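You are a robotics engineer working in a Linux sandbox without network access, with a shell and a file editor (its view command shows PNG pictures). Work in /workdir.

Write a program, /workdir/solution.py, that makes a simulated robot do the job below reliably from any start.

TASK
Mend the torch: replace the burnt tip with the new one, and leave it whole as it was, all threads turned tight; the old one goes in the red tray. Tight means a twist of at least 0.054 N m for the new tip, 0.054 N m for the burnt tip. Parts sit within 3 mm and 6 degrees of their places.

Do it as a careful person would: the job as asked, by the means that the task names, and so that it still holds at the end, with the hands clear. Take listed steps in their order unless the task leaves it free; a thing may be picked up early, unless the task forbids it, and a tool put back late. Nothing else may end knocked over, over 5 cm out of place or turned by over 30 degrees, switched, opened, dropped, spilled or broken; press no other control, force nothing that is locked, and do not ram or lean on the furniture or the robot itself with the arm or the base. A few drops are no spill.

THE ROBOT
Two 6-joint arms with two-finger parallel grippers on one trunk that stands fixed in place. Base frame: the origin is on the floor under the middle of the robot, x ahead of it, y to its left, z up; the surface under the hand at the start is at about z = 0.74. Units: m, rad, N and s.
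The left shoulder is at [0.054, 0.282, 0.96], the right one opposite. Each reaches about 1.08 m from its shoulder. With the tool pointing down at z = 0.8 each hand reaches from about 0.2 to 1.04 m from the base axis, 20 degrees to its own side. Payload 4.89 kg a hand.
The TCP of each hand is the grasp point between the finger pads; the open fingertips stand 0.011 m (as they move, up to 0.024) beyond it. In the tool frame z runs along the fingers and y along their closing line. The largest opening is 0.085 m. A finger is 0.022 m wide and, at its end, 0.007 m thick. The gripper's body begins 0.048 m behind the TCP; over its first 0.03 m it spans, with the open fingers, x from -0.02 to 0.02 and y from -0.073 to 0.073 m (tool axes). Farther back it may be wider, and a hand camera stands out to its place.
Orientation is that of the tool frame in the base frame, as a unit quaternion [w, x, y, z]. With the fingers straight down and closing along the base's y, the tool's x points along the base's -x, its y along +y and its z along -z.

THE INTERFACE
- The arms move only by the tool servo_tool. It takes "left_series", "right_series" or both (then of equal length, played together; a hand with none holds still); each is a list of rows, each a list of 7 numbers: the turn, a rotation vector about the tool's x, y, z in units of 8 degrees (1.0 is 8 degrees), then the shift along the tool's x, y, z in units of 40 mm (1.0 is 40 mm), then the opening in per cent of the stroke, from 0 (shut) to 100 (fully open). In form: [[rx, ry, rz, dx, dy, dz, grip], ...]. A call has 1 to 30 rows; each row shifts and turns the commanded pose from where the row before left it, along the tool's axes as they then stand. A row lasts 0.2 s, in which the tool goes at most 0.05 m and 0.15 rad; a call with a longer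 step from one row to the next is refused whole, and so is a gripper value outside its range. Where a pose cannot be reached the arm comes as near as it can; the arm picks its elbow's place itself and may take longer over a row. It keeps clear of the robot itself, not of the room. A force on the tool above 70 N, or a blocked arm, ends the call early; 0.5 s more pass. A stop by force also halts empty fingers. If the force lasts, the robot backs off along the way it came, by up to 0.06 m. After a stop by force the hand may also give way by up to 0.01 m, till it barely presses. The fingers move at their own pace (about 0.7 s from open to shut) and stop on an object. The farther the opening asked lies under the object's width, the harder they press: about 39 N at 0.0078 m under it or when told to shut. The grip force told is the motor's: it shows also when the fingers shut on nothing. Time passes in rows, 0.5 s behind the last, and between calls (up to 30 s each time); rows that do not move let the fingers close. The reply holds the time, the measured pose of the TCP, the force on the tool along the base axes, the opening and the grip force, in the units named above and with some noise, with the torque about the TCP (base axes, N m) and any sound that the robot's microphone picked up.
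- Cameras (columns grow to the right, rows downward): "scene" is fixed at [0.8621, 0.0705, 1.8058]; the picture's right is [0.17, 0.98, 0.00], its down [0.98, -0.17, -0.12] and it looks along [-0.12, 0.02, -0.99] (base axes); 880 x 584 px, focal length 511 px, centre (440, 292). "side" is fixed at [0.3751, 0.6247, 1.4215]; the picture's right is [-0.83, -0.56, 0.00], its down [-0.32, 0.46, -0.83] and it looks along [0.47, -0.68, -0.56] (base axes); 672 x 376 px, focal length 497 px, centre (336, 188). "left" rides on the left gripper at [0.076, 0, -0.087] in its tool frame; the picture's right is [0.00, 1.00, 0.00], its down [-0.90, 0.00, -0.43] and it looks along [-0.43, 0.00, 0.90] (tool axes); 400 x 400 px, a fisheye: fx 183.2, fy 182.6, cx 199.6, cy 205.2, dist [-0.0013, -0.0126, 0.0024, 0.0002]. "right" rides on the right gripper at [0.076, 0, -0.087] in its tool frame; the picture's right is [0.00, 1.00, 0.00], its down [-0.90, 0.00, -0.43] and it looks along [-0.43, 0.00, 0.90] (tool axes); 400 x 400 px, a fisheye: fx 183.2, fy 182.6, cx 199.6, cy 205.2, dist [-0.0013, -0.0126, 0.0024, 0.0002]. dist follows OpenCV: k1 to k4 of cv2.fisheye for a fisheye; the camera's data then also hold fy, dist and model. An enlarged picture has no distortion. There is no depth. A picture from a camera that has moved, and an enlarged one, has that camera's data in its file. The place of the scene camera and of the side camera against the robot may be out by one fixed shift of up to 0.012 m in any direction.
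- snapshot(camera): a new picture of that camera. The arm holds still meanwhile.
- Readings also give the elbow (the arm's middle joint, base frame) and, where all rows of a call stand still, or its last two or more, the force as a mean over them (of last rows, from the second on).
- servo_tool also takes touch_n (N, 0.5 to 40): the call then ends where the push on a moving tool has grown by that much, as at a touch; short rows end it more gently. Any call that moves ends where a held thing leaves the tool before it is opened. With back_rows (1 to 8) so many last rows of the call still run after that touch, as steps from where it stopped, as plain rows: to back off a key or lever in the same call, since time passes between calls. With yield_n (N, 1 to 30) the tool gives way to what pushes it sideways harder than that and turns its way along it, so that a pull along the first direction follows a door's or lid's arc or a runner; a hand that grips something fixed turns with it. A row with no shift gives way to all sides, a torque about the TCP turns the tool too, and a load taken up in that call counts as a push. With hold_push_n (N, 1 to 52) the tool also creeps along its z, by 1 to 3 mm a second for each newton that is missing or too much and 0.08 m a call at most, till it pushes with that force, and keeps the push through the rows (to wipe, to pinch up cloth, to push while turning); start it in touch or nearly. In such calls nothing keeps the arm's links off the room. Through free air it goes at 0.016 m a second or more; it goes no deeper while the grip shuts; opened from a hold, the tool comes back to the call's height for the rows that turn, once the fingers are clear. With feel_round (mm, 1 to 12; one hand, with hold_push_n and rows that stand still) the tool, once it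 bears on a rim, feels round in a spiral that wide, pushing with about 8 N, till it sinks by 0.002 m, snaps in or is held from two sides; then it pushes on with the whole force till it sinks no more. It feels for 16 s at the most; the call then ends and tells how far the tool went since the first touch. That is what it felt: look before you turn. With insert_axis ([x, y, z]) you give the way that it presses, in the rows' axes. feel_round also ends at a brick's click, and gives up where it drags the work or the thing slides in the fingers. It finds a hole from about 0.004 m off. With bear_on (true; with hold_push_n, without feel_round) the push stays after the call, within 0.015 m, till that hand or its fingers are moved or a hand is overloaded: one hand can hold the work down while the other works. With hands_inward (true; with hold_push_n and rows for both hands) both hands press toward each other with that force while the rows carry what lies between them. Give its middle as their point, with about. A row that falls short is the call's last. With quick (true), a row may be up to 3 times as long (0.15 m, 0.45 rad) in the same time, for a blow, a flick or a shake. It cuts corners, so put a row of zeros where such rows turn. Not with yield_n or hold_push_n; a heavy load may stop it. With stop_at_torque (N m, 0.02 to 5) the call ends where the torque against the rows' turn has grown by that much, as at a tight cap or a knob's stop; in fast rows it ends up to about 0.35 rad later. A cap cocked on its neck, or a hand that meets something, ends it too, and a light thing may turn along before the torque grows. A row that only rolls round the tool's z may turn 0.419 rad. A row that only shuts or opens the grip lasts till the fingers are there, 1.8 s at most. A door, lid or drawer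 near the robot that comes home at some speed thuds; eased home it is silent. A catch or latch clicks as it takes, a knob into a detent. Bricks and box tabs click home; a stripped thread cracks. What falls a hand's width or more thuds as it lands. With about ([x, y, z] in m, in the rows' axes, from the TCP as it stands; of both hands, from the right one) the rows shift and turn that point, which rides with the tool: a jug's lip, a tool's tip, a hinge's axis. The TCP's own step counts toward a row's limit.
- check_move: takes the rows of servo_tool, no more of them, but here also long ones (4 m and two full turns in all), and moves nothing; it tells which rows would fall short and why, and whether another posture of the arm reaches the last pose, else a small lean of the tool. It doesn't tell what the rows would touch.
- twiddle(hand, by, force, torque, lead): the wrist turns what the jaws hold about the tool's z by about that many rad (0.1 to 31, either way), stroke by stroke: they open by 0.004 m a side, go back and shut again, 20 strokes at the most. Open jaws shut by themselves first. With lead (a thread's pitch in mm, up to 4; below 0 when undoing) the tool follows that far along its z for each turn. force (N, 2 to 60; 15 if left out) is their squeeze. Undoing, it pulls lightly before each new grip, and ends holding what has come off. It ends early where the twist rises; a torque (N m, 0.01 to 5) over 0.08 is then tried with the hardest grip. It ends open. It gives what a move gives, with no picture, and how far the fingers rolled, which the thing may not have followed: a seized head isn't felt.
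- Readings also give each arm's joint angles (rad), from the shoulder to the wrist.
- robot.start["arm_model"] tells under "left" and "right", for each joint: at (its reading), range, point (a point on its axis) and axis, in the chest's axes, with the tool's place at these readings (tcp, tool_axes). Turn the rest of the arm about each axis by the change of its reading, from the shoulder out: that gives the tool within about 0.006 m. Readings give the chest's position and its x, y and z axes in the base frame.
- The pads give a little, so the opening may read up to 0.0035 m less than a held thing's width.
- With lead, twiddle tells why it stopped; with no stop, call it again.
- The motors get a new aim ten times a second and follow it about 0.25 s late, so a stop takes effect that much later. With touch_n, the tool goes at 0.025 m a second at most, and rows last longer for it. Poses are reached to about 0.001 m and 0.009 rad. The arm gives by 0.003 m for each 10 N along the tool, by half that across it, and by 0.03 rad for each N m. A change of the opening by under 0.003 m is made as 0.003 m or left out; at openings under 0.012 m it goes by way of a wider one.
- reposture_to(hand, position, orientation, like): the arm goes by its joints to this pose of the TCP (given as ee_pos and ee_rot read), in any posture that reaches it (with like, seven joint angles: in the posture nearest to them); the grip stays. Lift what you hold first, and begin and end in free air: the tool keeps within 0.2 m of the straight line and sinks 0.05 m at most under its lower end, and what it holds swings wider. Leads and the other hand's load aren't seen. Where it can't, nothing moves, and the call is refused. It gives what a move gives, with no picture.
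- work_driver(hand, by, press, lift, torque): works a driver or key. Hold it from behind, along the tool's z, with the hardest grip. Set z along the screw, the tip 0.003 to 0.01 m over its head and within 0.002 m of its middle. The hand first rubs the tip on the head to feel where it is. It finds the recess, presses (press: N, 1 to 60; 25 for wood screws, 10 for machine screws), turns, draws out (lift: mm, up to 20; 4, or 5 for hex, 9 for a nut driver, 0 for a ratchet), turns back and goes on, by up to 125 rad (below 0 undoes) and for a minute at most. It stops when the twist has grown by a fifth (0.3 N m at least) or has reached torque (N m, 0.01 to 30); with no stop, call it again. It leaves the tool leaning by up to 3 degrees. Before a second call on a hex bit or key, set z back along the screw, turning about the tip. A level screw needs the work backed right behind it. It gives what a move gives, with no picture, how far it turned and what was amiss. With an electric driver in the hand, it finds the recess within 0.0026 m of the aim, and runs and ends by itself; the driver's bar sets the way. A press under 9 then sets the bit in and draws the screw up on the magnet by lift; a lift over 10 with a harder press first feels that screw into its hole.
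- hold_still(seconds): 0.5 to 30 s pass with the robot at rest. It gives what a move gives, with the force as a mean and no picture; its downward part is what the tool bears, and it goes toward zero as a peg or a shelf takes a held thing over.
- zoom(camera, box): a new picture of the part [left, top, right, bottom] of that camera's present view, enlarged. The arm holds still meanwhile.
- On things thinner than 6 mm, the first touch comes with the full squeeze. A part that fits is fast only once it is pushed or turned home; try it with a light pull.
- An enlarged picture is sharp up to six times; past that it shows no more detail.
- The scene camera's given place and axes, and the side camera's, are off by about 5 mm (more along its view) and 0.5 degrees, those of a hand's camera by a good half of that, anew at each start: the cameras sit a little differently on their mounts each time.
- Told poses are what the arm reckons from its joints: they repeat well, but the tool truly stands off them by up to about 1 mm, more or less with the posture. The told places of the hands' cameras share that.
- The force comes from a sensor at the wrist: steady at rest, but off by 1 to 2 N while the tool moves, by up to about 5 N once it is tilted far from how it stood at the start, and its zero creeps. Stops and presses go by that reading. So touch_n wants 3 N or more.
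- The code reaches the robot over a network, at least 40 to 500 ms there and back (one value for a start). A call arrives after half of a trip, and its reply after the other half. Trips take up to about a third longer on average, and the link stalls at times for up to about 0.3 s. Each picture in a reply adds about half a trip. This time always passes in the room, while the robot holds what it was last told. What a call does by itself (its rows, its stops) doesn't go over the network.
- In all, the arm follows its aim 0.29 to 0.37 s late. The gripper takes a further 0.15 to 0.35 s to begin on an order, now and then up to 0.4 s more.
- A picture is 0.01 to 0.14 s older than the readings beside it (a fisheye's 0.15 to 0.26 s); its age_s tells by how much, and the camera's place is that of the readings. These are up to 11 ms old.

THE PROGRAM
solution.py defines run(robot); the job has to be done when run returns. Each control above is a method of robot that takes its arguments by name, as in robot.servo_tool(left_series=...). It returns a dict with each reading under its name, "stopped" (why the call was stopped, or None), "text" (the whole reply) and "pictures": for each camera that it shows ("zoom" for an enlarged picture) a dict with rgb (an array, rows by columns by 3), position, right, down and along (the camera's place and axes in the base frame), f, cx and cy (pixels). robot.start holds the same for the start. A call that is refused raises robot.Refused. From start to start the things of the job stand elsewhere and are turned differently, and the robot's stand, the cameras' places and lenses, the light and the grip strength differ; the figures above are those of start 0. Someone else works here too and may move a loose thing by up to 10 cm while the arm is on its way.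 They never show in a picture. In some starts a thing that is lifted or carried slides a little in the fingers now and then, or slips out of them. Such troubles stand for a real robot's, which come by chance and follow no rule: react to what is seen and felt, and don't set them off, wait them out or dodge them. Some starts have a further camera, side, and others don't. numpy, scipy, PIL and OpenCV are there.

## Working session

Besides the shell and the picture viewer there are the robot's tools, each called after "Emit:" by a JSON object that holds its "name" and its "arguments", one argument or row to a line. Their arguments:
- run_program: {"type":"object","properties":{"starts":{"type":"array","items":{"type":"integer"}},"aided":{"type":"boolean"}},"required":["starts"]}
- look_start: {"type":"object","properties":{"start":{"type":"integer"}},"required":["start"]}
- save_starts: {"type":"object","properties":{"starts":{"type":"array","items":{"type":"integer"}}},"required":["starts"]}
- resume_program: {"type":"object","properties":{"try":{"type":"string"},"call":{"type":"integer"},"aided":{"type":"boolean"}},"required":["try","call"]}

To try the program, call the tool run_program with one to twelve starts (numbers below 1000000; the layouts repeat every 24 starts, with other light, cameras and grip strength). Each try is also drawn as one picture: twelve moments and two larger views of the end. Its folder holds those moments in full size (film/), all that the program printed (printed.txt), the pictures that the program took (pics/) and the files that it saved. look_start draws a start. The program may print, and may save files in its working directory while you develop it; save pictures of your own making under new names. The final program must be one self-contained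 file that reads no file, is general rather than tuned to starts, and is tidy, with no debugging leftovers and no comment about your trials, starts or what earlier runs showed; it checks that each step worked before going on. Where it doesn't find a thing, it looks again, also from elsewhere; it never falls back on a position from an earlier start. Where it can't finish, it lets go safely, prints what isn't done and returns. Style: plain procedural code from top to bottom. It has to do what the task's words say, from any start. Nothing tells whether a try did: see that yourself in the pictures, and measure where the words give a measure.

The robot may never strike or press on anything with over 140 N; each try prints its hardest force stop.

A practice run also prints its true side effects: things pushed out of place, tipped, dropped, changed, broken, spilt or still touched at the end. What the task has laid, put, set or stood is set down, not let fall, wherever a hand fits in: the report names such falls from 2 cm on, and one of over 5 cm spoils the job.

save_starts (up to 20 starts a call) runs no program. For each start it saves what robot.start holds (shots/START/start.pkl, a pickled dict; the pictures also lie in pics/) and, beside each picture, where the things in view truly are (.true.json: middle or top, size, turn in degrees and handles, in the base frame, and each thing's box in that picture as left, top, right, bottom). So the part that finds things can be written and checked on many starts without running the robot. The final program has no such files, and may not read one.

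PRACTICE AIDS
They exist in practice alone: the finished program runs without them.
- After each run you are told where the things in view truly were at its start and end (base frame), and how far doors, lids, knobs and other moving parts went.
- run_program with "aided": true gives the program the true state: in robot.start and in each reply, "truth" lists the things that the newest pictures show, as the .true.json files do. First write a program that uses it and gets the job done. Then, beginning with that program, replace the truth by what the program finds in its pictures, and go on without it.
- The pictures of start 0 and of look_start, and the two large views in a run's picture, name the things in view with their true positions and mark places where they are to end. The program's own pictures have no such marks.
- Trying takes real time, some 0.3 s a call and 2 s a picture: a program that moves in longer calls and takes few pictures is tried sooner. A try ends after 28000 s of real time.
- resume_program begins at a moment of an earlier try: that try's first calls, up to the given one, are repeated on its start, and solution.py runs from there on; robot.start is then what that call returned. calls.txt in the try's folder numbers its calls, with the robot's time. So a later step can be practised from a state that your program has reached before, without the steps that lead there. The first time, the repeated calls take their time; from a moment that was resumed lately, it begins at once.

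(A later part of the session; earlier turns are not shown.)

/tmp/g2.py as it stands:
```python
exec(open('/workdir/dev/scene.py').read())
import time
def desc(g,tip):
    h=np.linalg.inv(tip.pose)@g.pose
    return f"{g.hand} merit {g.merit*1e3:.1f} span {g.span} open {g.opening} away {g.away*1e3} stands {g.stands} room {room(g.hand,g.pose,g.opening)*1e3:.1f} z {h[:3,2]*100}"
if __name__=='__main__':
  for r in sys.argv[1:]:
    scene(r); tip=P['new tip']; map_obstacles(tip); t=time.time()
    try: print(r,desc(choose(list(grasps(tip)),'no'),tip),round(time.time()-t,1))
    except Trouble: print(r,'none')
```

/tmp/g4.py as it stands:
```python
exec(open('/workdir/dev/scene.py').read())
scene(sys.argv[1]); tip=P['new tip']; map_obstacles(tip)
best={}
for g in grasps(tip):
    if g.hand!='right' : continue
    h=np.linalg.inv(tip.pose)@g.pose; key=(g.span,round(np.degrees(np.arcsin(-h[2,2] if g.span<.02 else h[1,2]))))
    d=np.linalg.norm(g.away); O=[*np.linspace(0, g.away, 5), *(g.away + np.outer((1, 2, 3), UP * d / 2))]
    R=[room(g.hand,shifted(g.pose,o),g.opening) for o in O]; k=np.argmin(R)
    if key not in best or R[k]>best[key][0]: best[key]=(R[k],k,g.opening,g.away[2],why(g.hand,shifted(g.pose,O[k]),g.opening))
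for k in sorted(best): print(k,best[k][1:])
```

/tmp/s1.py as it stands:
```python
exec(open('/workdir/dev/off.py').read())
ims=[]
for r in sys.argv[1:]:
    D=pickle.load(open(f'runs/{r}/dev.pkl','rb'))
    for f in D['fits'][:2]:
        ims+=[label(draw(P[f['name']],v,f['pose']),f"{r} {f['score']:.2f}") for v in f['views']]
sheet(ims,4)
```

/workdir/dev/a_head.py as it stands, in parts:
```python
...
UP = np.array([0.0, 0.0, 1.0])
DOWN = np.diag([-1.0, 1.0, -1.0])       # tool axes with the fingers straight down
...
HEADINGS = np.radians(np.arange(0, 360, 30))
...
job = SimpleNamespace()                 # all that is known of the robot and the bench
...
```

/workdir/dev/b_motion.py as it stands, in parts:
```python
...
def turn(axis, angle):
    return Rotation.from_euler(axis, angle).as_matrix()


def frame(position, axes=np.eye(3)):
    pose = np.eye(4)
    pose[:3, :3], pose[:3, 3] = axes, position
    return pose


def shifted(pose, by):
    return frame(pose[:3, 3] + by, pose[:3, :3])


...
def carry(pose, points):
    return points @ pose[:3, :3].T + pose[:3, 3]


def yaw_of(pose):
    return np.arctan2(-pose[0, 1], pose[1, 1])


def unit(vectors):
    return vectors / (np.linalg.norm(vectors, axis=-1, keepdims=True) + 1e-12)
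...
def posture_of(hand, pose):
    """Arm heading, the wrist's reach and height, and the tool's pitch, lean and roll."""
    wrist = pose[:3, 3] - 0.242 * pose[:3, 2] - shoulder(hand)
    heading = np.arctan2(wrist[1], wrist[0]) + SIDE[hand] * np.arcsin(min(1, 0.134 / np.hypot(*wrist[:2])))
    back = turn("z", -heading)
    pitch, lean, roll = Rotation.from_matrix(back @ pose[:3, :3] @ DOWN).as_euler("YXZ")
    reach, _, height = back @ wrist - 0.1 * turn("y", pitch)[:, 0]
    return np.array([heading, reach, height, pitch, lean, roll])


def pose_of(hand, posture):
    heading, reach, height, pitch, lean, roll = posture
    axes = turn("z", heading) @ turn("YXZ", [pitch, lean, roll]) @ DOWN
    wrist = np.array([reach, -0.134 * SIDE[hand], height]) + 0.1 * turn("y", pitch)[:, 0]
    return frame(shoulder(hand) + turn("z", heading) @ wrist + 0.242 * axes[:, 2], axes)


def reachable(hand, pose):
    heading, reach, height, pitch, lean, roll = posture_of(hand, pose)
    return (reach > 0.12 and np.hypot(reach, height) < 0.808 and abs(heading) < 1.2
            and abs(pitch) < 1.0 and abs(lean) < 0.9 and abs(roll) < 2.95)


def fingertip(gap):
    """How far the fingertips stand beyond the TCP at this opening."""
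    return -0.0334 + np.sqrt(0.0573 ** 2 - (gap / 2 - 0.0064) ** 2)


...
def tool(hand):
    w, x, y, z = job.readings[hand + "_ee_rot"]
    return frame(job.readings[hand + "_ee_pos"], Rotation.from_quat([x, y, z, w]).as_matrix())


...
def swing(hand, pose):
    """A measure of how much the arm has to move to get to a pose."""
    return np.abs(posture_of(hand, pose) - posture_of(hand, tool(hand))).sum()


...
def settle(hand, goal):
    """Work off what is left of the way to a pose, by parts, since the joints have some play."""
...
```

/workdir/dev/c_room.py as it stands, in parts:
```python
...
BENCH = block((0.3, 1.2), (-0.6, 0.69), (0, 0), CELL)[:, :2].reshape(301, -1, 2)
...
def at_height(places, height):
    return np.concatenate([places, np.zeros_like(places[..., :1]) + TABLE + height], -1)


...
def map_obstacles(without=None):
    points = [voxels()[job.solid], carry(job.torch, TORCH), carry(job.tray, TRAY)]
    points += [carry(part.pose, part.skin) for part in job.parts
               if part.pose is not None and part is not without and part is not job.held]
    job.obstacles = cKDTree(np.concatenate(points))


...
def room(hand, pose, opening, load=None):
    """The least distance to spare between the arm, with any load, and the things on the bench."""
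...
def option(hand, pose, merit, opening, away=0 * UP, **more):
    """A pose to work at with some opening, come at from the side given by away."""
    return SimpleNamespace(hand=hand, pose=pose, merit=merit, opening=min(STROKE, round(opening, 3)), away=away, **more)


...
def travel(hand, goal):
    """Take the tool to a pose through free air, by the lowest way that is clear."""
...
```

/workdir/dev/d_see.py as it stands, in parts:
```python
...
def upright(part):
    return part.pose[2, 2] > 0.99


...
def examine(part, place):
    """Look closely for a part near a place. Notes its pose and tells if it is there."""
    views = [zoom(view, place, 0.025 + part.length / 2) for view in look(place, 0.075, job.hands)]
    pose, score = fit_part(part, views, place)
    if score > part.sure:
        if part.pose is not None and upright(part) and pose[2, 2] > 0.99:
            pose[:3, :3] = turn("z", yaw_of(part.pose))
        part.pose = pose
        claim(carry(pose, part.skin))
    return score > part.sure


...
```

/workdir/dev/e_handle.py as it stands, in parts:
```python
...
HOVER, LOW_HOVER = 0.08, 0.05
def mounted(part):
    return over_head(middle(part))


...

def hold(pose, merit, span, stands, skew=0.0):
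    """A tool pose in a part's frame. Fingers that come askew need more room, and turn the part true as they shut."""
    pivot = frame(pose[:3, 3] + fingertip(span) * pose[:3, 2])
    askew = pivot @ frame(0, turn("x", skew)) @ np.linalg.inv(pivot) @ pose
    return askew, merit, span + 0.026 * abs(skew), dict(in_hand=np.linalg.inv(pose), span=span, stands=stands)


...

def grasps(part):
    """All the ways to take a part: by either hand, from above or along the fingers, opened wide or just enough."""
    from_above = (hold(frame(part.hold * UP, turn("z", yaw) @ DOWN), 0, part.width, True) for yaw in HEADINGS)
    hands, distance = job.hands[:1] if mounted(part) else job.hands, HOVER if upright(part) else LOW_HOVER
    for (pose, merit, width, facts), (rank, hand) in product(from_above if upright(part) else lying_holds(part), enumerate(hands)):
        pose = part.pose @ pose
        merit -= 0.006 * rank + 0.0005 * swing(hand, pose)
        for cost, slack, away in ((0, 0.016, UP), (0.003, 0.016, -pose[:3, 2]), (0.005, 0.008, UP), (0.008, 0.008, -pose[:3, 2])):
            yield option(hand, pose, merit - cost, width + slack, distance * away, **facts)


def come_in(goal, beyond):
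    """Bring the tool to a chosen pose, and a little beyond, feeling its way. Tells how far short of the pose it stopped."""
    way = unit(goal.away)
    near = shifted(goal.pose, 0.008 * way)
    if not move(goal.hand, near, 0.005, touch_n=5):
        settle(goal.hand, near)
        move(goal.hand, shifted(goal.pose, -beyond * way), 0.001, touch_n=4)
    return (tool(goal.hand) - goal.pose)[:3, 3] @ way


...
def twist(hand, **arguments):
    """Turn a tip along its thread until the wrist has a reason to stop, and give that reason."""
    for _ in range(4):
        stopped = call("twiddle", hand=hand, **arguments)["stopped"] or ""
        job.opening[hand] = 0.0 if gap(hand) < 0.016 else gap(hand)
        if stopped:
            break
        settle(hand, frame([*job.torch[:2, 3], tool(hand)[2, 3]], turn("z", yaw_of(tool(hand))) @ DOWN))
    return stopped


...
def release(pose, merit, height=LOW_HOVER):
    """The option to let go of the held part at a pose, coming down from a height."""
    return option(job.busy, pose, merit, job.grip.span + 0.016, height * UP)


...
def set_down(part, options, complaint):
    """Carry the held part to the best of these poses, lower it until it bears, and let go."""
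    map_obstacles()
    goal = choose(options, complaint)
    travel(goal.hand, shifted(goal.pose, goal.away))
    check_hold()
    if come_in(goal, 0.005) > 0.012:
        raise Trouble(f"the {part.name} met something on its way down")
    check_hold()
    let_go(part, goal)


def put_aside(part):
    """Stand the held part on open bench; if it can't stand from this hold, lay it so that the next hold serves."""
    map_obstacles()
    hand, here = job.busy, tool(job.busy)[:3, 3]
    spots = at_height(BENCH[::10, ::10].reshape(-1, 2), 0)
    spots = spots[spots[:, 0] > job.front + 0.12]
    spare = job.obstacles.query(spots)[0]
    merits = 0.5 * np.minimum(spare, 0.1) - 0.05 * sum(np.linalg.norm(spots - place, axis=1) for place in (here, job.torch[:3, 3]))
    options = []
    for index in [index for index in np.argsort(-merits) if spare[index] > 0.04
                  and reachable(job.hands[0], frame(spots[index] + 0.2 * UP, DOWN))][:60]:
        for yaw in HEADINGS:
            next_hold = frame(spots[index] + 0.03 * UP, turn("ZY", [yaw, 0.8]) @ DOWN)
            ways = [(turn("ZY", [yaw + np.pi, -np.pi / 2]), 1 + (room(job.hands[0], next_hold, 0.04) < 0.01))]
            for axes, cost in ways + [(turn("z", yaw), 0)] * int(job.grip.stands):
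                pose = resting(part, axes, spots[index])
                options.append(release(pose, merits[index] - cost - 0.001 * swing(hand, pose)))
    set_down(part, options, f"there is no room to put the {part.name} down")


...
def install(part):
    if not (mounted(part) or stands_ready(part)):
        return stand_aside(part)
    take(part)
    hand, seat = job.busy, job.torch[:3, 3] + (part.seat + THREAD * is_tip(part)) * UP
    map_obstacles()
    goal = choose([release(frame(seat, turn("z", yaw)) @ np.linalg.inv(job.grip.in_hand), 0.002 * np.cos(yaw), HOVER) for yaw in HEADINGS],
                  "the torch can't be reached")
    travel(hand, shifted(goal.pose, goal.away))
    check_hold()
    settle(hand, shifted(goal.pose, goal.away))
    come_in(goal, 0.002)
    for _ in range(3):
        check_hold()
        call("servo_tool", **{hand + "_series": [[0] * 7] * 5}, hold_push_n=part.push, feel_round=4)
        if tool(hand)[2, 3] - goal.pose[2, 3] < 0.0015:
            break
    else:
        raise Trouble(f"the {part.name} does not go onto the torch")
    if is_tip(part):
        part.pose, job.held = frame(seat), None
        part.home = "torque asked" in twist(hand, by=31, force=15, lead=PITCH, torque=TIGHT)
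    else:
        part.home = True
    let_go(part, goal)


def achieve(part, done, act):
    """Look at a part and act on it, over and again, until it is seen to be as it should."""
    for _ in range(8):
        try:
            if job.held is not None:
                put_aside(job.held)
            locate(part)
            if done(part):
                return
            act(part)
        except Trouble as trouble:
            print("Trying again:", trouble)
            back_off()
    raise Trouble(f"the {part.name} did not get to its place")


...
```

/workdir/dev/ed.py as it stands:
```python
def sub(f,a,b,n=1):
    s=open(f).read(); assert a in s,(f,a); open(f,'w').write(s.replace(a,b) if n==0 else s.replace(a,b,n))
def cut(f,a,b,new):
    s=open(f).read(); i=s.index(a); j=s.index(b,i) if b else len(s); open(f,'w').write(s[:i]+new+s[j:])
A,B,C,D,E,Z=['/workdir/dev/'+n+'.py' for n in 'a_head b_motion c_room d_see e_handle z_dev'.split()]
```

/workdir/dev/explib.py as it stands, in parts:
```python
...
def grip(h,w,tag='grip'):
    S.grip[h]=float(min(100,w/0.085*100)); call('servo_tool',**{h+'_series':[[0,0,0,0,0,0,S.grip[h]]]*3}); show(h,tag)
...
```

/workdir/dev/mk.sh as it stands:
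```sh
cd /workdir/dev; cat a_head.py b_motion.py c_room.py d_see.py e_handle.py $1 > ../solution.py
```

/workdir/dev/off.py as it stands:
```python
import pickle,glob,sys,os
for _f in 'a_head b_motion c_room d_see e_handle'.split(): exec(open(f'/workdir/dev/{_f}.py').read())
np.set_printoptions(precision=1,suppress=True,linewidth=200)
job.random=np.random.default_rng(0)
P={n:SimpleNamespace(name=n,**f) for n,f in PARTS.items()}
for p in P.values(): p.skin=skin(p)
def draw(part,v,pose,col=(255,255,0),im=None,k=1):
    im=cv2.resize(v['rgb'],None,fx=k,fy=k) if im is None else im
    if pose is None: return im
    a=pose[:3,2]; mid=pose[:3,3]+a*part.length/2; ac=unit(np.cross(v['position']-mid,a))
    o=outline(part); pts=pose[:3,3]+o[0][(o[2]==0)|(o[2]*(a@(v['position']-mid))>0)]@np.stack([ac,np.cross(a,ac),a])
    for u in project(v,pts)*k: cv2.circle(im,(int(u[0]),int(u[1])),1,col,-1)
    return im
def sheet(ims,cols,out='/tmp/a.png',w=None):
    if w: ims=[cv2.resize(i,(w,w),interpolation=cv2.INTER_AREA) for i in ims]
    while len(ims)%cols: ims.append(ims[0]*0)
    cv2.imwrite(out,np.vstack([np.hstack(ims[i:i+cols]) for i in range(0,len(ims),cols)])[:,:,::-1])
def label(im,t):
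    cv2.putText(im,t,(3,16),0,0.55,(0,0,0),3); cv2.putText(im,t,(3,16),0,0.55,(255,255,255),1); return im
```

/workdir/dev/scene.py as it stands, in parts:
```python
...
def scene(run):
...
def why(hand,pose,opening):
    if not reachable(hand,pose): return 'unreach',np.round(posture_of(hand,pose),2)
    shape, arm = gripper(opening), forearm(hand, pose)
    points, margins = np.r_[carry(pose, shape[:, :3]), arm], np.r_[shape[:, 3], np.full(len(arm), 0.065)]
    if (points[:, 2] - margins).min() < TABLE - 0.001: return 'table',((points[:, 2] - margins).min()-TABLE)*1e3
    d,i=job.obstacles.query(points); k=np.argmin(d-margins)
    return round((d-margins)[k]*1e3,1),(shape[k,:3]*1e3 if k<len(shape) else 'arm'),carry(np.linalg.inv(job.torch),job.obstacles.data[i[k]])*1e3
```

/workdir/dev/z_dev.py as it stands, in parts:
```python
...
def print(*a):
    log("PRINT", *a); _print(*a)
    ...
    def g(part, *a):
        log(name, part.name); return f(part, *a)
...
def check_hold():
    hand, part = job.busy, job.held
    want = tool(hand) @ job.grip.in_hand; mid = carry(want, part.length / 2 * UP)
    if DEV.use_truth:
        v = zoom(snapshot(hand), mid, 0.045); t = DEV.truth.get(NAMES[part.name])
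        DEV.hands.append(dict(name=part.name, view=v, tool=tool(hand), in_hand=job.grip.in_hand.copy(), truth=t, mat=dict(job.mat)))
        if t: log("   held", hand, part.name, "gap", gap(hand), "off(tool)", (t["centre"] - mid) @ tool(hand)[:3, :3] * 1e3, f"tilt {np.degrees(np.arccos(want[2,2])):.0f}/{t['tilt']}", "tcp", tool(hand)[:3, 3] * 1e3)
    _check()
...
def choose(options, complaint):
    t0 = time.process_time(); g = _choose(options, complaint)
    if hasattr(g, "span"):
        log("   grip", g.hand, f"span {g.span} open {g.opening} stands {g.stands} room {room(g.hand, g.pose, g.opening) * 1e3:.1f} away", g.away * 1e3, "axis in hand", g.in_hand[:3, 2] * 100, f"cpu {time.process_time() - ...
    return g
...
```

```bash
cd /workdir; head -24 runs/018_start2/log.txt; head -14 runs/018_start4/log.txt; head -12 runs/018_start5/log.txt; head -8 runs/018_start6/log.txt; grep -h "BAD\|PRINT\|end cpu" runs/018_start[24]/log.txt; sed -i 's/in grasps(tip)/in list(grasps(tip))/' /tmp/g4.py; python - <<'E'
s=open('/tmp/g4.py').read().replace("key=(g.span,round(np.degrees(np.arcsin(-h[2,2] if g.span<.02 else h[1,2]))))","key=(g.span,10*round(np.degrees(np.arcsin(-h[2,2] if g.span<.02 else h[1,2]))/10))").replace("if g.hand!='right' : continue","if not reachable(g.hand,g.pose): continue").replace("(R[k],k,g.opening","(R[k],k,g.hand,g.opening")
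open('/tmp/g4.py','w').write(s)
E
python /tmp/g4.py 018_start6; python /tmp/s1.py 018_start6
```

```text
    25 survey 0
   115 head True right moved [-1.1 -2.1] mount [-0.3 -0.4  5.5] + [-0.3 -0.3 -0.1] err [0.9 0.9]
   137 fit new tip 0.96 err [-0.1  1.1 -0.7] yaw -137/-162.0 tilt 90/90 at [721. -90. 754.]
   137 take new tip
   137    grip right span 0.012 open 0.033 stands False room 1.3 away [ 0.  0. 50.] axis in hand [90.7  0.  42.1] cpu 20
   165    there 1.02
   177    held right new tip gap 0.0127 off(tool) [ 1.6 -1.1  0.9] tilt 90/86 tcp [736.5 -75.7 824.9]
   177 put_aside new tip
   186    held right new tip gap 0.0127 off(tool) [ 1.6 -1.6  0.2] tilt 90/87 tcp [556.6 -68.3 818.3]
   194    held right new tip gap 0.0127 off(tool) [ 2.  -1.6  0.5] tilt 90/87 tcp [558.  -67.7 769.4]
   210 fit new tip 0.99 err [0.9 1.4 0.5] yaw 153/152.0 tilt 90/90 at [539. -59. 746.]
   210 take new tip
   210    grip right span 0.012 open 0.028 stands True room 19.8 away [ 0.  0. 50.] axis in hand [-71.1  -0.  -70.3] cpu 0
   219    there 0.98
   233    held right new tip gap 0.0139 off(tool) [-0.9  0.6 -0. ] tilt 90/90 tcp [533.1 -54.4 816.9]
   233 put_aside new tip
   244    held right new tip gap 0.0139 off(tool) [-0.5  0.2 -0.6] tilt 0/0 tcp [523.4 -50.1 818.7]
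   250    held right new tip gap 0.0139 off(tool) [-0.1 -0.3 -0.4] tilt 0/0 tcp [522.7 -49.7 769.1]
   267 fit new tip 0.91 err [0.8 0.8 0. ] yaw 180/151.0 tilt 0/0 at [540. -60. 762.]
   279 fit shroud 1.15 err [ 1.   1.1 -0.9] yaw 180/-90.0 tilt 0/0 at [685. -30. 870.]
   279 take shroud
   279    grip right span 0.027 open 0.043 stands True room 9.1 away [ 0.  0. 80.] axis in hand [  -0.   -0. -100.] cpu 0
   286    there 1.10
   304    held right shroud gap 0.0267 off(tool) [ 1.7  0.3 -0.7] tilt 0/0 tcp [686.1 -28.7 969.8]
    28 survey 0
   117 head True left moved [-0.1 -2.1] mount [-0.3 -0.3 -3.1] + [-0.9  0.  -0.4] err [-0.1 -0.1]
   133 fit new tip 0.99 err [0.7 0.5 0.5] yaw 22/22.0 tilt 90/90 at [583.  91. 746.]
   133 take new tip
   133    grip left span 0.012 open 0.028 stands True room 6.0 away [32.6 13.2 35.5] axis in hand [ 71.1   0.  -70.3] cpu 0
   146    there 1.08
   165    held left new tip gap 0.014 off(tool) [-0.1  0.8 -0.4] tilt 90/90 tcp [622.4 107.4 802. ]
   165 put_aside new tip
   179    held left new tip gap 0.0125 off(tool) [ 0.2 -0.3  1.2] tilt 0/1 tcp [670.5 167.6 819.1]
   190    held left new tip gap 0.0125 off(tool) [0.5 0.1 0.7] tilt 0/1 tcp [670.7 168.2 769.7]
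   208 fit new tip 0.96 err [-0.3 -0.1  0. ] yaw 180/28.0 tilt 0/0 at [660. 150. 762.]
   225 fit shroud 1.07 err [ 0.7  0.2 -0.3] yaw -0/-90.0 tilt 0/2 at [586.  70. 870.]
   225 take shroud
   225    grip left span 0.027 open 0.043 stands True room 8.4 away [ 0.  0. 80.] axis in hand [  -0.    0. -100.] cpu 0
    26 survey 0
   102 head True left moved [-1.  -1.2] mount [2.  0.2 0.4] + [-1.1  0.2 -0.5] err [ 0.  -0.2]
   117 fit new tip 1.02 err [ 0.4 -0.1 -0.1] yaw -40/140.0 tilt 75/75 at [736. -65. 750.]
   117 take new tip
   117    grip left span 0.012 open 0.03 stands False room 1.2 away [ 0.  0. 50.] axis in hand [-98.9  -0.  -14.7] cpu 15
   139    there 1.00
   154    held left new tip gap 0.0129 off(tool) [0.2 0.5 1. ] tilt 75/75 tcp [731.  -64.1 820.1]
   154 put_aside new tip
   154 PRINT Trying again: there is no room to put the new tip down
   159 put_aside new tip
   159 PRINT Trying again: there is no room to put the new tip down
   164 put_aside new tip
    28 survey 0
   120 head True left moved [ 0.4 -2.5] mount [-0.1  1.4  6.5] + [-1.7  0.  -0.8] err [-0.6 -0.5]
   143 fit new tip 0.96 err [-0.7 -0.3 -0.3] yaw -66/-10.0 tilt 90/90 at [875. -20. 754.]
   143 take new tip
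   143 PRINT Trying again: the new tip can't be reached
   185 fit new tip 0.91 err [-0.8 -0.  -0.7] yaw -66/-10.0 tilt 90/90 at [875. -20. 754.]
   185 take new tip
   185 PRINT Trying again: the new tip can't be reached
   940 PRINT The torch is mended.
   951 end cpu 97
   944 PRINT The torch is mended.
   956 end cpu 71
(0.012, -50) (np.int64(1), 'left', np.float64(0.04), np.float64(0.05), (np.float64(-7.6), array([   0.,    0., -100.]), array([ 11.7,  -6.8, 103. ])))
(0.012, -40) (np.int64(0), 'left', np.float64(0.037), np.float64(0.03721107090957692), (np.float64(-9.8), array([   0. ,    0. , -117.5]), array([ 11.7,  -6.8, 123. ])))
(0.012, -30) (np.int64(0), 'left', np.float64(0.036), np.float64(0.05), (np.float64(-3.6), array([ -6. ,  18. , -16.3]), array([101.2,  12. ,  42. ])))
(0.012, -20) (np.int64(0), 'left', np.float64(0.028), np.float64(0.05), (np.float64(-2.9), array([ 18. , -45. , -15.6]), array([65.4, -6. , 48. ])))
(0.012, -10) (np.int64(1), 'left', np.float64(0.031), np.float64(0.04840606167139732), (np.float64(-2.2), array([ -3.7, -29.5,   0.7]), array([95.2, 15. , 48. ])))
(0.012, 0) (np.int64(0), 'right', np.float64(0.03), np.float64(0.05), (np.float64(-2.6), array([ 18. ,  30.5, -26.5]), array([99.6,  0. , 58.2])))
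(0.012, 10) (np.int64(0), 'right', np.float64(0.033), np.float64(0.04903977712039619), (np.float64(-2.8), array([-18. , -16.5, -26.7]), array([99.6, 16. , 58.2])))
(0.012, 20) (np.int64(1), 'right', np.float64(0.039), np.float64(0.045786739728636255), (np.float64(-2.6), array([ 18. ,  35. , -16.6]), array([125.,   3.,  54.])))
(0.012, 30) (np.int64(0), 'right', np.float64(0.04), np.float64(0.05), (np.float64(-3.5), array([ 16. ,  28.7, -55. ]), array([127.,   4.,  72.])))
(0.012, 40) (np.int64(0), 'right', np.float64(0.041), np.float64(0.05), (np.float64(-4.2), array([ 16. ,  28.7, -55. ]), array([151.,  12.,  72.])))
(0.012, 50) (np.int64(0), 'right', np.float64(0.033), np.float64(0.033460525221655976), (np.float64(-6.7), array([ 16. ,  47.3, -70. ]), array([167. ,   8. ,  68.6])))
(0.044, -50) (np.int64(0), 'left', 0.06, np.float64(0.05), (np.float64(-8.4), array([   0.,    0., -100.]), array([123., -12.,  72.])))
(0.044, -40) (np.int64(0), 'left', 0.06, np.float64(0.05), (np.float64(-6.0), array([-16.,  10., -55.]), array([119. ,   0. ,  68.6])))
(0.044, -30) (np.int64(0), 'left', 0.06, np.float64(0.05), (np.float64(-3.3), array([-16. ,  28.7, -55. ]), array([135.,  12.,  72.])))
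(0.044, -20) (np.int64(0), 'left', 0.06, np.float64(0.05), (np.float64(-2.5), array([-18. , -45.5, -20.2]), array([59.5, -3. , 48. ])))
(0.044, -10) (np.int64(0), 'left', 0.06, np.float64(0.04934409201830852), (np.float64(-1.0), array([-11. , -44. , -10.9]), array([56.5,  9. , 42. ])))
(0.044, 0) (np.int64(0), 'right', 0.06, np.float64(0.05), (np.float64(-1.2), array([  6. ,  61. , -20.2]), array([35.6,  6. , 51. ])))
```

View /tmp/a.png

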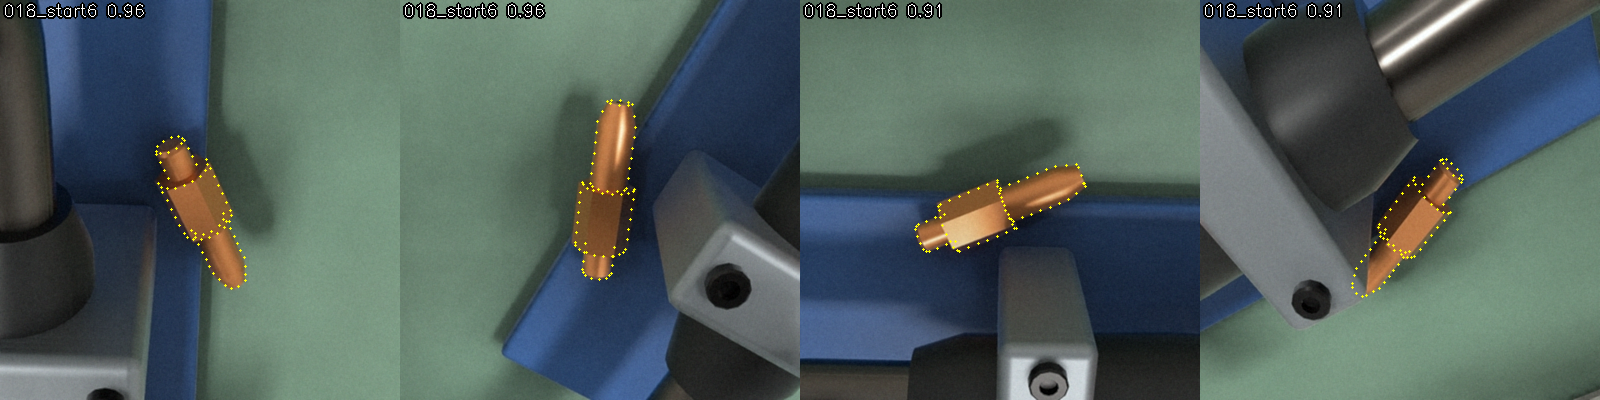

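```bash
cd /workdir; python - <<'E'
exec(open('/workdir/dev/ed.py').read())
cut(E,'def hold(','def grasps','''def hold(pose, merit, span, stands, roll=0.0, skew=0.0):
    """A tool pose in a part's frame. Fingers that come askew need more room, and turn the part true as they shut."""
    pivot = frame(pose[:3, 3] + fingertip(span) * pose[:3, 2])
    turned = frame(0, turn("z", roll)) @ pivot @ frame(0, turn("x", skew)) @ np.linalg.inv(pivot) @ pose
    merit -= 0.02 * (abs(roll) + abs(skew))
    return turned, merit, span + 0.026 * abs(skew), dict(in_hand=np.linalg.inv(pose), span=span, stands=stands)


def lying_holds(part):
    """Holds on a lying part, whose x points up. From a slanted one it can be stood on end; the odd ones are for tight places."""
    station = max(0.0205, part.length / 2 - 0.002)
    plain = [(slant, 0, 0, 0, 0.37) for slant in (0.87, 0.78, 0, -0.5)]
    odd = job.random.uniform((-0.95, -0.014, -0.17, -0.5, 0.25), (0.95, 0.014, 0.17, 0.5, 0.37), (400, 5))
    for (slant, along, roll, skew, depth), flip in product([*plain, *odd], (0, np.pi)):
        axes, play_room = turn("y", -np.pi / 2 - slant), max(0, 1 - abs(slant) / 0.7)
        lowest_edge = np.array([-depth * part.width, 0, 0.011 * np.sign(slant) * play_room])
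        pose = frame(lowest_edge - axes @ [0.011 * np.sign(slant), 0, fingertip(part.width)], axes @ turn("z", flip))
        stands = slant > 0.7 and along == 0 and abs(part.pose[2, 2]) < 0.01
        merit = 0.03 * depth - 0.3 * abs(along)
        yield hold(shifted(pose, (station + along) * UP), merit + 0.015 * stands, part.width, stands, roll, skew)
        pose = shifted(pose, 0.6 * along * play_room * UP + (fingertip(part.width) - fingertip(part.length)) * axes[:, 2])
        yield hold(frame(part.length / 2 * UP, turn("x", np.pi / 2)) @ pose, merit - 0.01, part.length, False)


''')
sub(D,'''        if part.pose is not None and upright(part) and pose[2, 2] > 0.99:
            pose[:3, :3] = turn("z", yaw_of(part.pose))
''','')
sub(B,'''def yaw_of(pose):
    return np.arctan2(-pose[0, 1], pose[1, 1])


''','')
sub(E,'''        settle(hand, frame([*job.torch[:2, 3], tool(hand)[2, 3]], turn("z", yaw_of(tool(hand))) @ DOWN))
''','''        pose = tool(hand)
        settle(hand, frame([*job.torch[:2, 3], pose[2, 3]], turn("z", np.arctan2(-pose[0, 1], pose[1, 1])) @ DOWN))
''')
cut(E,'''    goal = choose([release(frame(seat''','''    travel(hand, shifted(goal.pose, goal.away))
    check_hold()
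    settle''','''    poses = [frame(seat, turn("z", yaw)) @ np.linalg.inv(job.grip.in_hand) for yaw in HEADINGS]
    goal = choose([release(pose, -0.001 * swing(hand, pose), HOVER) for pose in poses], "the torch can't be reached")
''')
sub(B,'''    pitch, lean, roll = Rotation.from_matrix(back @ pose[:3, :3] @ DOWN).as_euler("YXZ")
    reach, _, height = back @ wrist - 0.1 * turn("y", pitch)[:, 0]
    return np.array([heading, reach, height, pitch, lean, roll])
''','''    (_, _, xz), (yx, yy, yz), (_, _, zz) = back @ pose[:3, :3] @ DOWN
    pitch, lean, roll = np.arctan2(xz, zz), np.arctan2(-yz, np.hypot(yx, yy)), np.arctan2(yx, yy)
    reach, _, height = back @ wrist - 0.1 * np.array([np.cos(pitch), 0, -np.sin(pitch)])
    return np.array([heading, reach, height, pitch, lean, roll])
''')
sub(E,"at_height(BENCH[::10, ::10].reshape(-1, 2), 0)","at_height(BENCH[::10, ::10].reshape(-1, 2), 0.001)")
sub(E,"come_in(goal, 0.005) > 0.012","come_in(goal, 0.006) > 0.012")
E
python - <<'E'
exec(open('/workdir/dev/off.py').read())
for i in range(3):
    q=np.array([.3,.6,.1,.4,-.5,2])*np.random.uniform(.5,1,6); print(np.abs(posture_of('left',pose_of('left',q))-q).max())
E
python /tmp/g2.py 018_start6 018_start6 018_start6 & python /tmp/g2.py 017_start2 017_start4 017_start5 017_start10; wait; sh dev/mk.sh z_dev.py
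```

```text
2.220446049250313e-16
3.469446951953614e-17
2.220446049250313e-16
017_start2 right merit -0.8 span 0.012 open 0.037 away [ 0.  0. 50.] stands False room 3.0 z [-91.7  26.1  30.1] 31.6
017_start4 left merit 20.8 span 0.012 open 0.028 away [32.7 12.9 35.5] stands True room 5.1 z [-71.1  -0.  -70.3] 0.8
017_start5 left merit -4.3 span 0.012 open 0.035 away [ 0.  0. 50.] stands False room 4.7 z [-92.5 -19.8  32.5] 17.8
017_start10 right merit 10.3 span 0.012 open 0.028 away [ 0.  0. 50.] stands False room 30.0 z [-100.   -0.    0.] 0.8
018_start6 none
018_start6 none
018_start6 none
```

```bash
cd /workdir; cat > /tmp/g7.py <<'E'
exec(open('/workdir/dev/scene.py').read())
scene(sys.argv[1]); tip=P['new tip']; map_obstacles(tip)
out=[]
for g in grasps(tip):
    if g.span<.02 or not reachable(g.hand,g.pose) or g.away[2]<.0499: continue
    h=np.linalg.inv(tip.pose)@g.pose
    d=np.linalg.norm(g.away); O=[*np.linspace(0, g.away, 5), *(g.away + np.outer((1, 2, 3), UP * d / 2))]
    R=[room(g.hand,shifted(g.pose,o),g.opening) for o in O]; k=np.argmin(R)
    out.append((R[k],k,g.hand,g.opening,np.degrees(np.arcsin(h[1,2])).round(),(h[:3,3]*1e3),why(g.hand,shifted(g.pose,O[k]),g.opening),np.array(R)*1e3))
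for o in sorted(out,key=lambda o:-o[0])[:10]: print(*o[1:])
print(carry(np.linalg.inv(job.torch),carry(tip.pose,np.array([[0,0,0],[0,0,.044]])))*1e3)
E
python /tmp/g7.py 018_start6
```

```text
0 right 0.06 -9.0 [20.2  0.5 22. ] (np.float64(-0.9), array([  6. ,  61. , -20.2]), array([35.6,  6. , 51. ])) [-0.9  0.7  3.5 10.  11.6 13.9 20.3 26.7]
0 right 0.06 -8.0 [19.8 -1.4 22. ] (np.float64(-1.3), array([ 18. ,  61. , -20.2]), array([41.6,  0. , 51. ])) [-1.3  2.3  4.6 11.3 12.  13.9 20.4 26.6]
0 right 0.052 -2.0 [19.1 -0.5 22. ] (np.float64(-1.4), array([ 18. ,  41.5, -18.6]), array([59.5,  6. , 48. ])) [-1.4  2.8  3.7  8.3 11.2 13.  24.  29.1]
0 right 0.052 -2.0 [19.1 -0.5 22. ] (np.float64(-1.4), array([ 18. ,  41.5, -18.6]), array([59.5,  6. , 48. ])) [-1.4  2.4  3.   7.  11.6 13.4 24.  28.9]
0 right 0.06 -6.0 [18.8  2.  22. ] (np.float64(-1.4), array([ 11. ,  44. , -10.9]), array([56.5,  9. , 42. ])) [-1.4 -0.2  1.8  7.5 11.9 13.8 20.  25.9]
0 right 0.06 -5.0 [18.7  2.1 22. ] (np.float64(-1.4), array([ 11. ,  44. , -10.9]), array([56.5,  9. , 42. ])) [-1.4 -0.2  1.7  7.2 12.  13.8 20.  25.8]
0 right 0.06 -4.0 [18.   2.5 22. ] (np.float64(-1.5), array([ 11. ,  44. , -10.9]), array([56.5,  9. , 42. ])) [-1.5 -0.6  1.2  6.3 12.  13.6 19.9 25.5]
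0 right 0.06 -4.0 [18.   2.5 22. ] (np.float64(-1.5), array([ 11. ,  44. , -10.9]), array([56.5,  9. , 42. ])) [-1.5 -1.1  0.4  4.7 11.5 13.4 20.1 25.5]
0 right 0.06 -8.0 [19.4 -0.7 22. ] (np.float64(-1.5), array([ 18. ,  45.5, -20.2]), array([56.5,  3. , 48. ])) [-1.5  1.8  3.8 10.5 12.  13.9 20.2 26.3]
0 left 0.06 -12.0 [20.3  0.3 22. ] (np.float64(-1.7), array([ 18. ,  45.5, -20.2]), array([56.5,  0. , 48. ])) [-1.7  1.2  3.8 10.7 11.  13.5 20.3 26.8]
[[ 69.7  30.9  13.7]
 [109.9  48.9  13.7]]
```

```bash
cd /workdir; python - <<'E'
exec(open('/workdir/dev/ed.py').read())
cut(E,'def hold(','def come_in','''def lying_holds(part):
    """Holds on a lying part, whose x points up: (tool pose in its frame, merit, opening needed, facts about the hold).

    From a plain slanted hold it can be stood on end. The random ones, rolled, askew or end to end, are for tight places.
    """
    station = max(0.0205, part.length / 2 - 0.002)
    plain = [(slant, 0, 0, 0, 0.37) for slant in (0.87, 0.78, 0, -0.5)]
    odd = job.random.uniform((-0.95, -0.014, -0.17, -0.5, 0.25), (0.95, 0.014, 0.17, 0.5, 0.37), (400, 5))
    for (slant, along, roll, skew, depth), flip in product([*plain, *odd], (0, np.pi)):
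        axes, steepness = turn("y", -np.pi / 2 - slant), max(0, 1 - abs(slant) / 0.7)
        lowest_edge = np.array([-depth * part.width, 0, 0.011 * np.sign(slant) * steepness])
        fingertips = frame(lowest_edge - 0.011 * np.sign(slant) * axes[:, 0], axes @ turn("z", flip))
        merit = 0.03 * depth - 0.3 * abs(along) - 0.02 * abs(skew)
        across, origin = fingertips @ frame(-fingertip(part.width) * UP), frame((station + along) * UP)
        stands = slant > 0.7 and along == 0 and abs(part.pose[2, 2]) < 0.01
        yield (origin @ frame(0, turn("xz", [skew, roll])) @ across, merit + 0.015 * stands - 0.02 * abs(roll),
               part.width + 0.026 * abs(skew), dict(in_hand=np.linalg.inv(origin @ across), span=part.width, stands=stands))
        endwise = (frame(part.length / 2 * UP, turn("x", np.pi / 2 + 0.6 * skew)) @ frame(0.4 * along * steepness * UP)
                   @ fingertips @ frame(-fingertip(part.length) * UP))
        yield endwise, merit - 0.01, part.length, dict(in_hand=np.linalg.inv(endwise), span=part.length, stands=False)


def standing_holds(part):
    for yaw in HEADINGS:
        above = frame(part.hold * UP, turn("z", yaw) @ DOWN)
        yield above, 0, part.width, dict(in_hand=np.linalg.inv(above), span=part.width, stands=True)


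def grasps(part):
    """All the ways to take a part: by either hand, from above or along the fingers, opened wide or just enough."""
    holds, distance = (standing_holds(part), HOVER) if upright(part) else (lying_holds(part), LOW_HOVER)
    for (hold, merit, width, facts), (rank, hand) in product(holds, enumerate(job.hands[:1] if mounted(part) else job.hands)):
        pose = part.pose @ hold
        if reachable(hand, pose):
            merit -= 0.006 * rank + 0.0005 * swing(hand, pose)
            for cost, slack, away in ((0, 0.016, UP), (0.003, 0.016, -pose[:3, 2]), (0.005, 0.008, UP), (0.008, 0.008, -pose[:3, 2])):
                yield option(hand, pose, merit - cost, width + slack, distance * away, **facts)


''')
sub(E,"for _ in range(8):","for _ in range(10):")
E
python /tmp/g2.py 018_start6 018_start6 018_start6 018_start6 & python /tmp/g2.py 017_start2 017_start4 017_start5 017_start10; wait; sh dev/mk.sh z_dev.py
```

```text
017_start2 right merit -0.8 span 0.012 open 0.037 away [ 0.  0. 50.] stands False room 2.6 z [-91.7  26.1  30.1] 14.7
017_start4 left merit 20.8 span 0.012 open 0.028 away [32.7 12.9 35.5] stands True room 5.1 z [-71.1  -0.  -70.3] 0.5
017_start5 left merit -4.3 span 0.012 open 0.035 away [ 0.  0. 50.] stands False room 4.3 z [-92.5 -19.8  32.5] 11.1
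017_start10 right merit 10.3 span 0.012 open 0.028 away [ 0.  0. 50.] stands False room 30.0 z [-100.   -0.    0.] 0.4
018_start6 right merit -17.4 span 0.044 open 0.06 away [ 0.  0. 50.] stands False room 0.6 z [-99.8  -5.4   1.5] 12.8
018_start6 left merit -16.9 span 0.044 open 0.06 away [-6.1 -0.9 49.6] stands False room 1.0 z [-99.2 -11.8   3.4] 13.0
018_start6 right merit -19.9 span 0.044 open 0.052 away [ 0.  0. 50.] stands False room 0.8 z [-99.8  -5.4   1.1] 11.1
018_start6 right merit -18.9 span 0.044 open 0.06 away [ 0.  0. 50.] stands False room 3.2 z [-99.8  -6.1   1.8] 10.1
```

Emit:
{"name": "run_program", "arguments": {
  "starts": [5,6,0,9,12,21],
  "aided": true
}}

```text
start 5: the program ran to its end; ended at 779 s after 340 calls; force stops 0; side effects: none; picture: runs/019_start5/film.png
truly, at the start (base frame, m): gas diffuser middle [0.785, 0.02, 0.87], turned -90.0 degrees; new tip middle [0.736, -0.065, 0.75], turned 140.0 degrees; torch shroud middle [0.785, 0.02, 0.87], turned -90.0 degrees; burnt tip middle [0.785, 0.02, 0.879], turned -90.0 degrees; red tray top [0.813, 0.158, 0.744], turned 92.0 degrees; round bush middle [0.775, 0.26, 0.759], turned -90.0 degrees; square end piece middle [0.795, 0.345, 0.75], turned -90.0 degrees; upright square tube middle [0.895, 0.345, 0.785], turned -90.0 degrees; round bush middle [0.835, 0.26, 0.759], turned -90.0 degrees; hexagon boss middle [0.895, 0.26, 0.764], turned -90.0 degrees; slotted foot plate middle [0.855, 0.515, 0.758], turned -90.0 degrees; red tray middle [0.813, 0.158, 0.755], turned 92.0 degrees
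truly, at the end (base frame, m): gas diffuser middle [0.63, -0.12, 0.757], turned -90.0 degrees; new tip middle [0.63, 0.0, 0.762], turned -151.0 degrees; torch shroud middle [0.601, 0.12, 0.774], turned -90.0 degrees; burnt tip middle [0.785, 0.02, 0.879], turned -90.0 degrees; red tray top [0.813, 0.158, 0.744], turned 92.0 degrees
Trying again: the shroud can't be reached
Trying again: the shroud can't be reached
Trying again: the shroud can't be reached
Trying again: the shroud can't be reached
Trying again: the burnt tip can't be reached
Trying again: the burnt tip can't be reached
Trying again: the burnt tip can't be reached
Trying again: the burnt tip can't be reached
Trying again: the burnt tip can't be reached
Trying again: the burnt tip can't be reached
Trying again: the burnt tip can't be reached
Trying again: the burnt tip can't be reached
Trying again: the burnt tip can't be reached
Trying again: the burnt tip can't be reached
Stopped: the burnt tip did not get to its place. Not done: unscrew the burnt tip and lay it in the red tray; screw the new tip in tight; put the diffuser back; put the shroud back

start 6: the program ran to its end; ended at 550 s after 197 calls; force stops 0; side effects: none; picture: runs/019_start6/film.png
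truly, at the start (base frame, m): new tip middle [0.875, -0.02, 0.754], turned -10.0 degrees; torch shroud middle [0.835, 0.07, 0.87], turned -90.0 degrees; burnt tip middle [0.835, 0.07, 0.879], turned -90.0 degrees; red tray top [0.895, 0.19, 0.744], turned -90.0 degrees; round bush middle [0.825, 0.31, 0.759], turned -90.0 degrees
truly, at the end (base frame, m): gas diffuser middle [0.835, 0.07, 0.87], turned -90.0 degrees; new tip middle [0.69, 0.06, 0.762], turned 150.0 degrees; torch shroud middle [0.835, 0.07, 0.87], turned -90.0 degrees; burnt tip middle [0.835, 0.07, 0.879], turned -90.0 degrees; red tray top [0.895, 0.19, 0.744], turned -90.0 degrees
Trying again: the shroud can't be reached
Trying again: the shroud can't be reached
Trying again: the shroud can't be reached
Trying again: the shroud can't be reached
Trying again: the shroud can't be reached
Trying again: the shroud can't be reached
Trying again: the shroud can't be reached
Trying again: the shroud can't be reached
Trying again: the shroud can't be reached
Trying again: the shroud can't be reached
Stopped: the shroud did not get to its place. Not done: take the shroud off; take the diffuser off; unscrew the burnt tip and lay it in the red tray; screw the new tip in tight; put the diffuser back; put the shroud back

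start 0: the program ran to its end; ended at 627 s after 289 calls; force stops 0; side effects: none; picture: runs/019_start0/film.png
truly, at the start (base frame, m): gas diffuser middle [0.785, 0.02, 0.87], turned -90.0 degrees; new tip middle [0.817, 0.053, 0.746], turned -54.0 degrees; torch shroud middle [0.785, 0.02, 0.87], turned -90.0 degrees; red tray top [0.809, 0.172, 0.744], turned 93.0 degrees
truly, at the end (base frame, m): gas diffuser middle [0.601, 0.15, 0.757], turned -90.0 degrees; new tip middle [0.63, 0.03, 0.762], turned 120.0 degrees; torch shroud middle [0.631, -0.09, 0.774], turned -90.0 degrees; burnt tip middle [0.785, 0.02, 0.879], turned -90.0 degrees; red tray top [0.809, 0.172, 0.744], turned 93.0 degrees
Trying again: the burnt tip can't be reached
Trying again: the burnt tip can't be reached
Trying again: the burnt tip can't be reached
Trying again: the burnt tip can't be reached
Trying again: the burnt tip can't be reached
Trying again: the burnt tip can't be reached
Trying again: the burnt tip can't be reached
Trying again: the burnt tip can't be reached
Trying again: the burnt tip can't be reached
Trying again: the burnt tip can't be reached
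Stopped: the burnt tip did not get to its place. Not done: unscrew the burnt tip and lay it in the red tray; screw the new tip in tight; put the diffuser back; put the shroud back

start 9: the program ran to its end; ended at 422 s after 189 calls; force stops 0; side effects: none; picture: runs/019_start9/film.png
truly, at the start (base frame, m): new tip middle [0.89, 0.131, 0.746], turned -95.0 degrees; torch shroud middle [0.835, 0.12, 0.87], turned -90.0 degrees; red tray top [0.895, 0.24, 0.744], turned -90.0 degrees; round bush middle [0.825, 0.36, 0.759], turned -90.0 degrees; square end piece middle [0.845, 0.445, 0.75], turned -90.0 degrees; round bush middle [0.885, 0.36, 0.759], turned -90.0 degrees
truly, at the end (base frame, m): gas diffuser middle [0.835, 0.12, 0.87], turned -90.0 degrees; new tip middle [0.69, 0.119, 0.762], turned 120.0 degrees; torch shroud middle [0.835, 0.12, 0.87], turned -90.0 degrees; burnt tip middle [0.835, 0.12, 0.879], turned -90.0 degrees; red tray top [0.895, 0.24, 0.744], turned -90.0 degrees
Trying again: the shroud can't be reached
Trying again: the shroud can't be reached
Trying again: the shroud can't be reached
Trying again: the shroud can't be reached
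Trying again: the shroud can't be reached
Trying again: the shroud can't be reached
Trying again: the shroud can't be reached
Trying again: the shroud can't be reached
Trying again: the shroud can't be reached
Trying again: the shroud can't be reached
Stopped: the shroud did not get to its place. Not done: take the shroud off; take the diffuser off; unscrew the burnt tip and lay it in the red tray; screw the new tip in tight; put the diffuser back; put the shroud back

start 12: the program ran to its end; ended at 601 s after 296 calls; force stops 0; side effects: none; picture: runs/019_start12/film.png
truly, at the start (base frame, m): new tip middle [0.808, 0.171, 0.746], turned -116.0 degrees; torch shroud middle [0.785, 0.02, 0.87], turned -90.0 degrees; red tray top [0.86, 0.066, 0.744], turned -101.0 degrees
truly, at the end (base frame, m): gas diffuser middle [0.599, 0.15, 0.757], turned -90.0 degrees; new tip middle [0.63, 0.031, 0.762], turned 90.0 degrees; torch shroud middle [0.63, -0.09, 0.774], turned -90.0 degrees; burnt tip middle [0.785, 0.02, 0.879], turned -90.0 degrees; red tray top [0.86, 0.066, 0.744], turned -101.0 degrees
Trying again: the burnt tip can't be reached
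Trying again: the burnt tip can't be reached
Trying again: the burnt tip can't be reached
Trying again: the burnt tip can't be reached
Trying again: the burnt tip can't be reached
Trying again: the burnt tip can't be reached
Trying again: the burnt tip can't be reached
Trying again: the burnt tip can't be reached
Trying again: the burnt tip can't be reached
Trying again: the burnt tip can't be reached
Stopped: the burnt tip did not get to its place. Not done: unscrew the burnt tip and lay it in the red tray; screw the new tip in tight; put the diffuser back; put the shroud back

start 21: the program ran to its end; ended at 534 s after 240 calls; force stops 0; side effects: torch nozzle is still touched; picture: runs/019_start21/film.png
truly, at the start (base frame, m): new tip middle [0.795, 0.093, 0.746], turned 35.0 degrees; torch shroud middle [0.785, -0.08, 0.87], turned -90.0 degrees; red tray top [0.863, -0.024, 0.744], turned 87.0 degrees; round bush middle [0.775, 0.16, 0.759], turned -90.0 degrees
truly, at the end (base frame, m): gas diffuser middle [0.785, -0.08, 0.87], turned -90.0 degrees; new tip middle [0.63, -0.06, 0.762], turned 30.0 degrees; torch shroud middle [0.629, -0.24, 0.812], turned 62.0 degrees; burnt tip middle [0.785, -0.08, 0.879], turned -90.0 degrees; red tray top [0.863, -0.024, 0.744], turned 87.0 degrees; red tray middle [0.863, -0.024, 0.755], turned 87.0 degrees; round bush middle [0.775, 0.16, 0.759], turned -90.0 degrees
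Trying again: the new tip is no longer in the fingers
Trying again: the shroud met something on its way down
Trying again: the shroud met something on its way down
Trying again: the shroud met something on its way down
Trying again: the shroud met something on its way down
Trying again: the shroud met something on its way down
Trying again: the shroud met something on its way down
Trying again: the shroud met something on its way down
Trying again: the shroud met something on its way down
Trying again: the shroud met something on its way down
Trying again: the shroud met something on its way down
Stopped: the shroud did not get to its place. Not done: take the shroud off; take the diffuser off; unscrew the burnt tip and lay it in the red tray; screw the new tip in tight; put the diffuser back; put the shroud back
Trying again: the shroud met something on its way down
Trying again: the shroud met something on its way down
Trying again: the shroud met something on its way down
```

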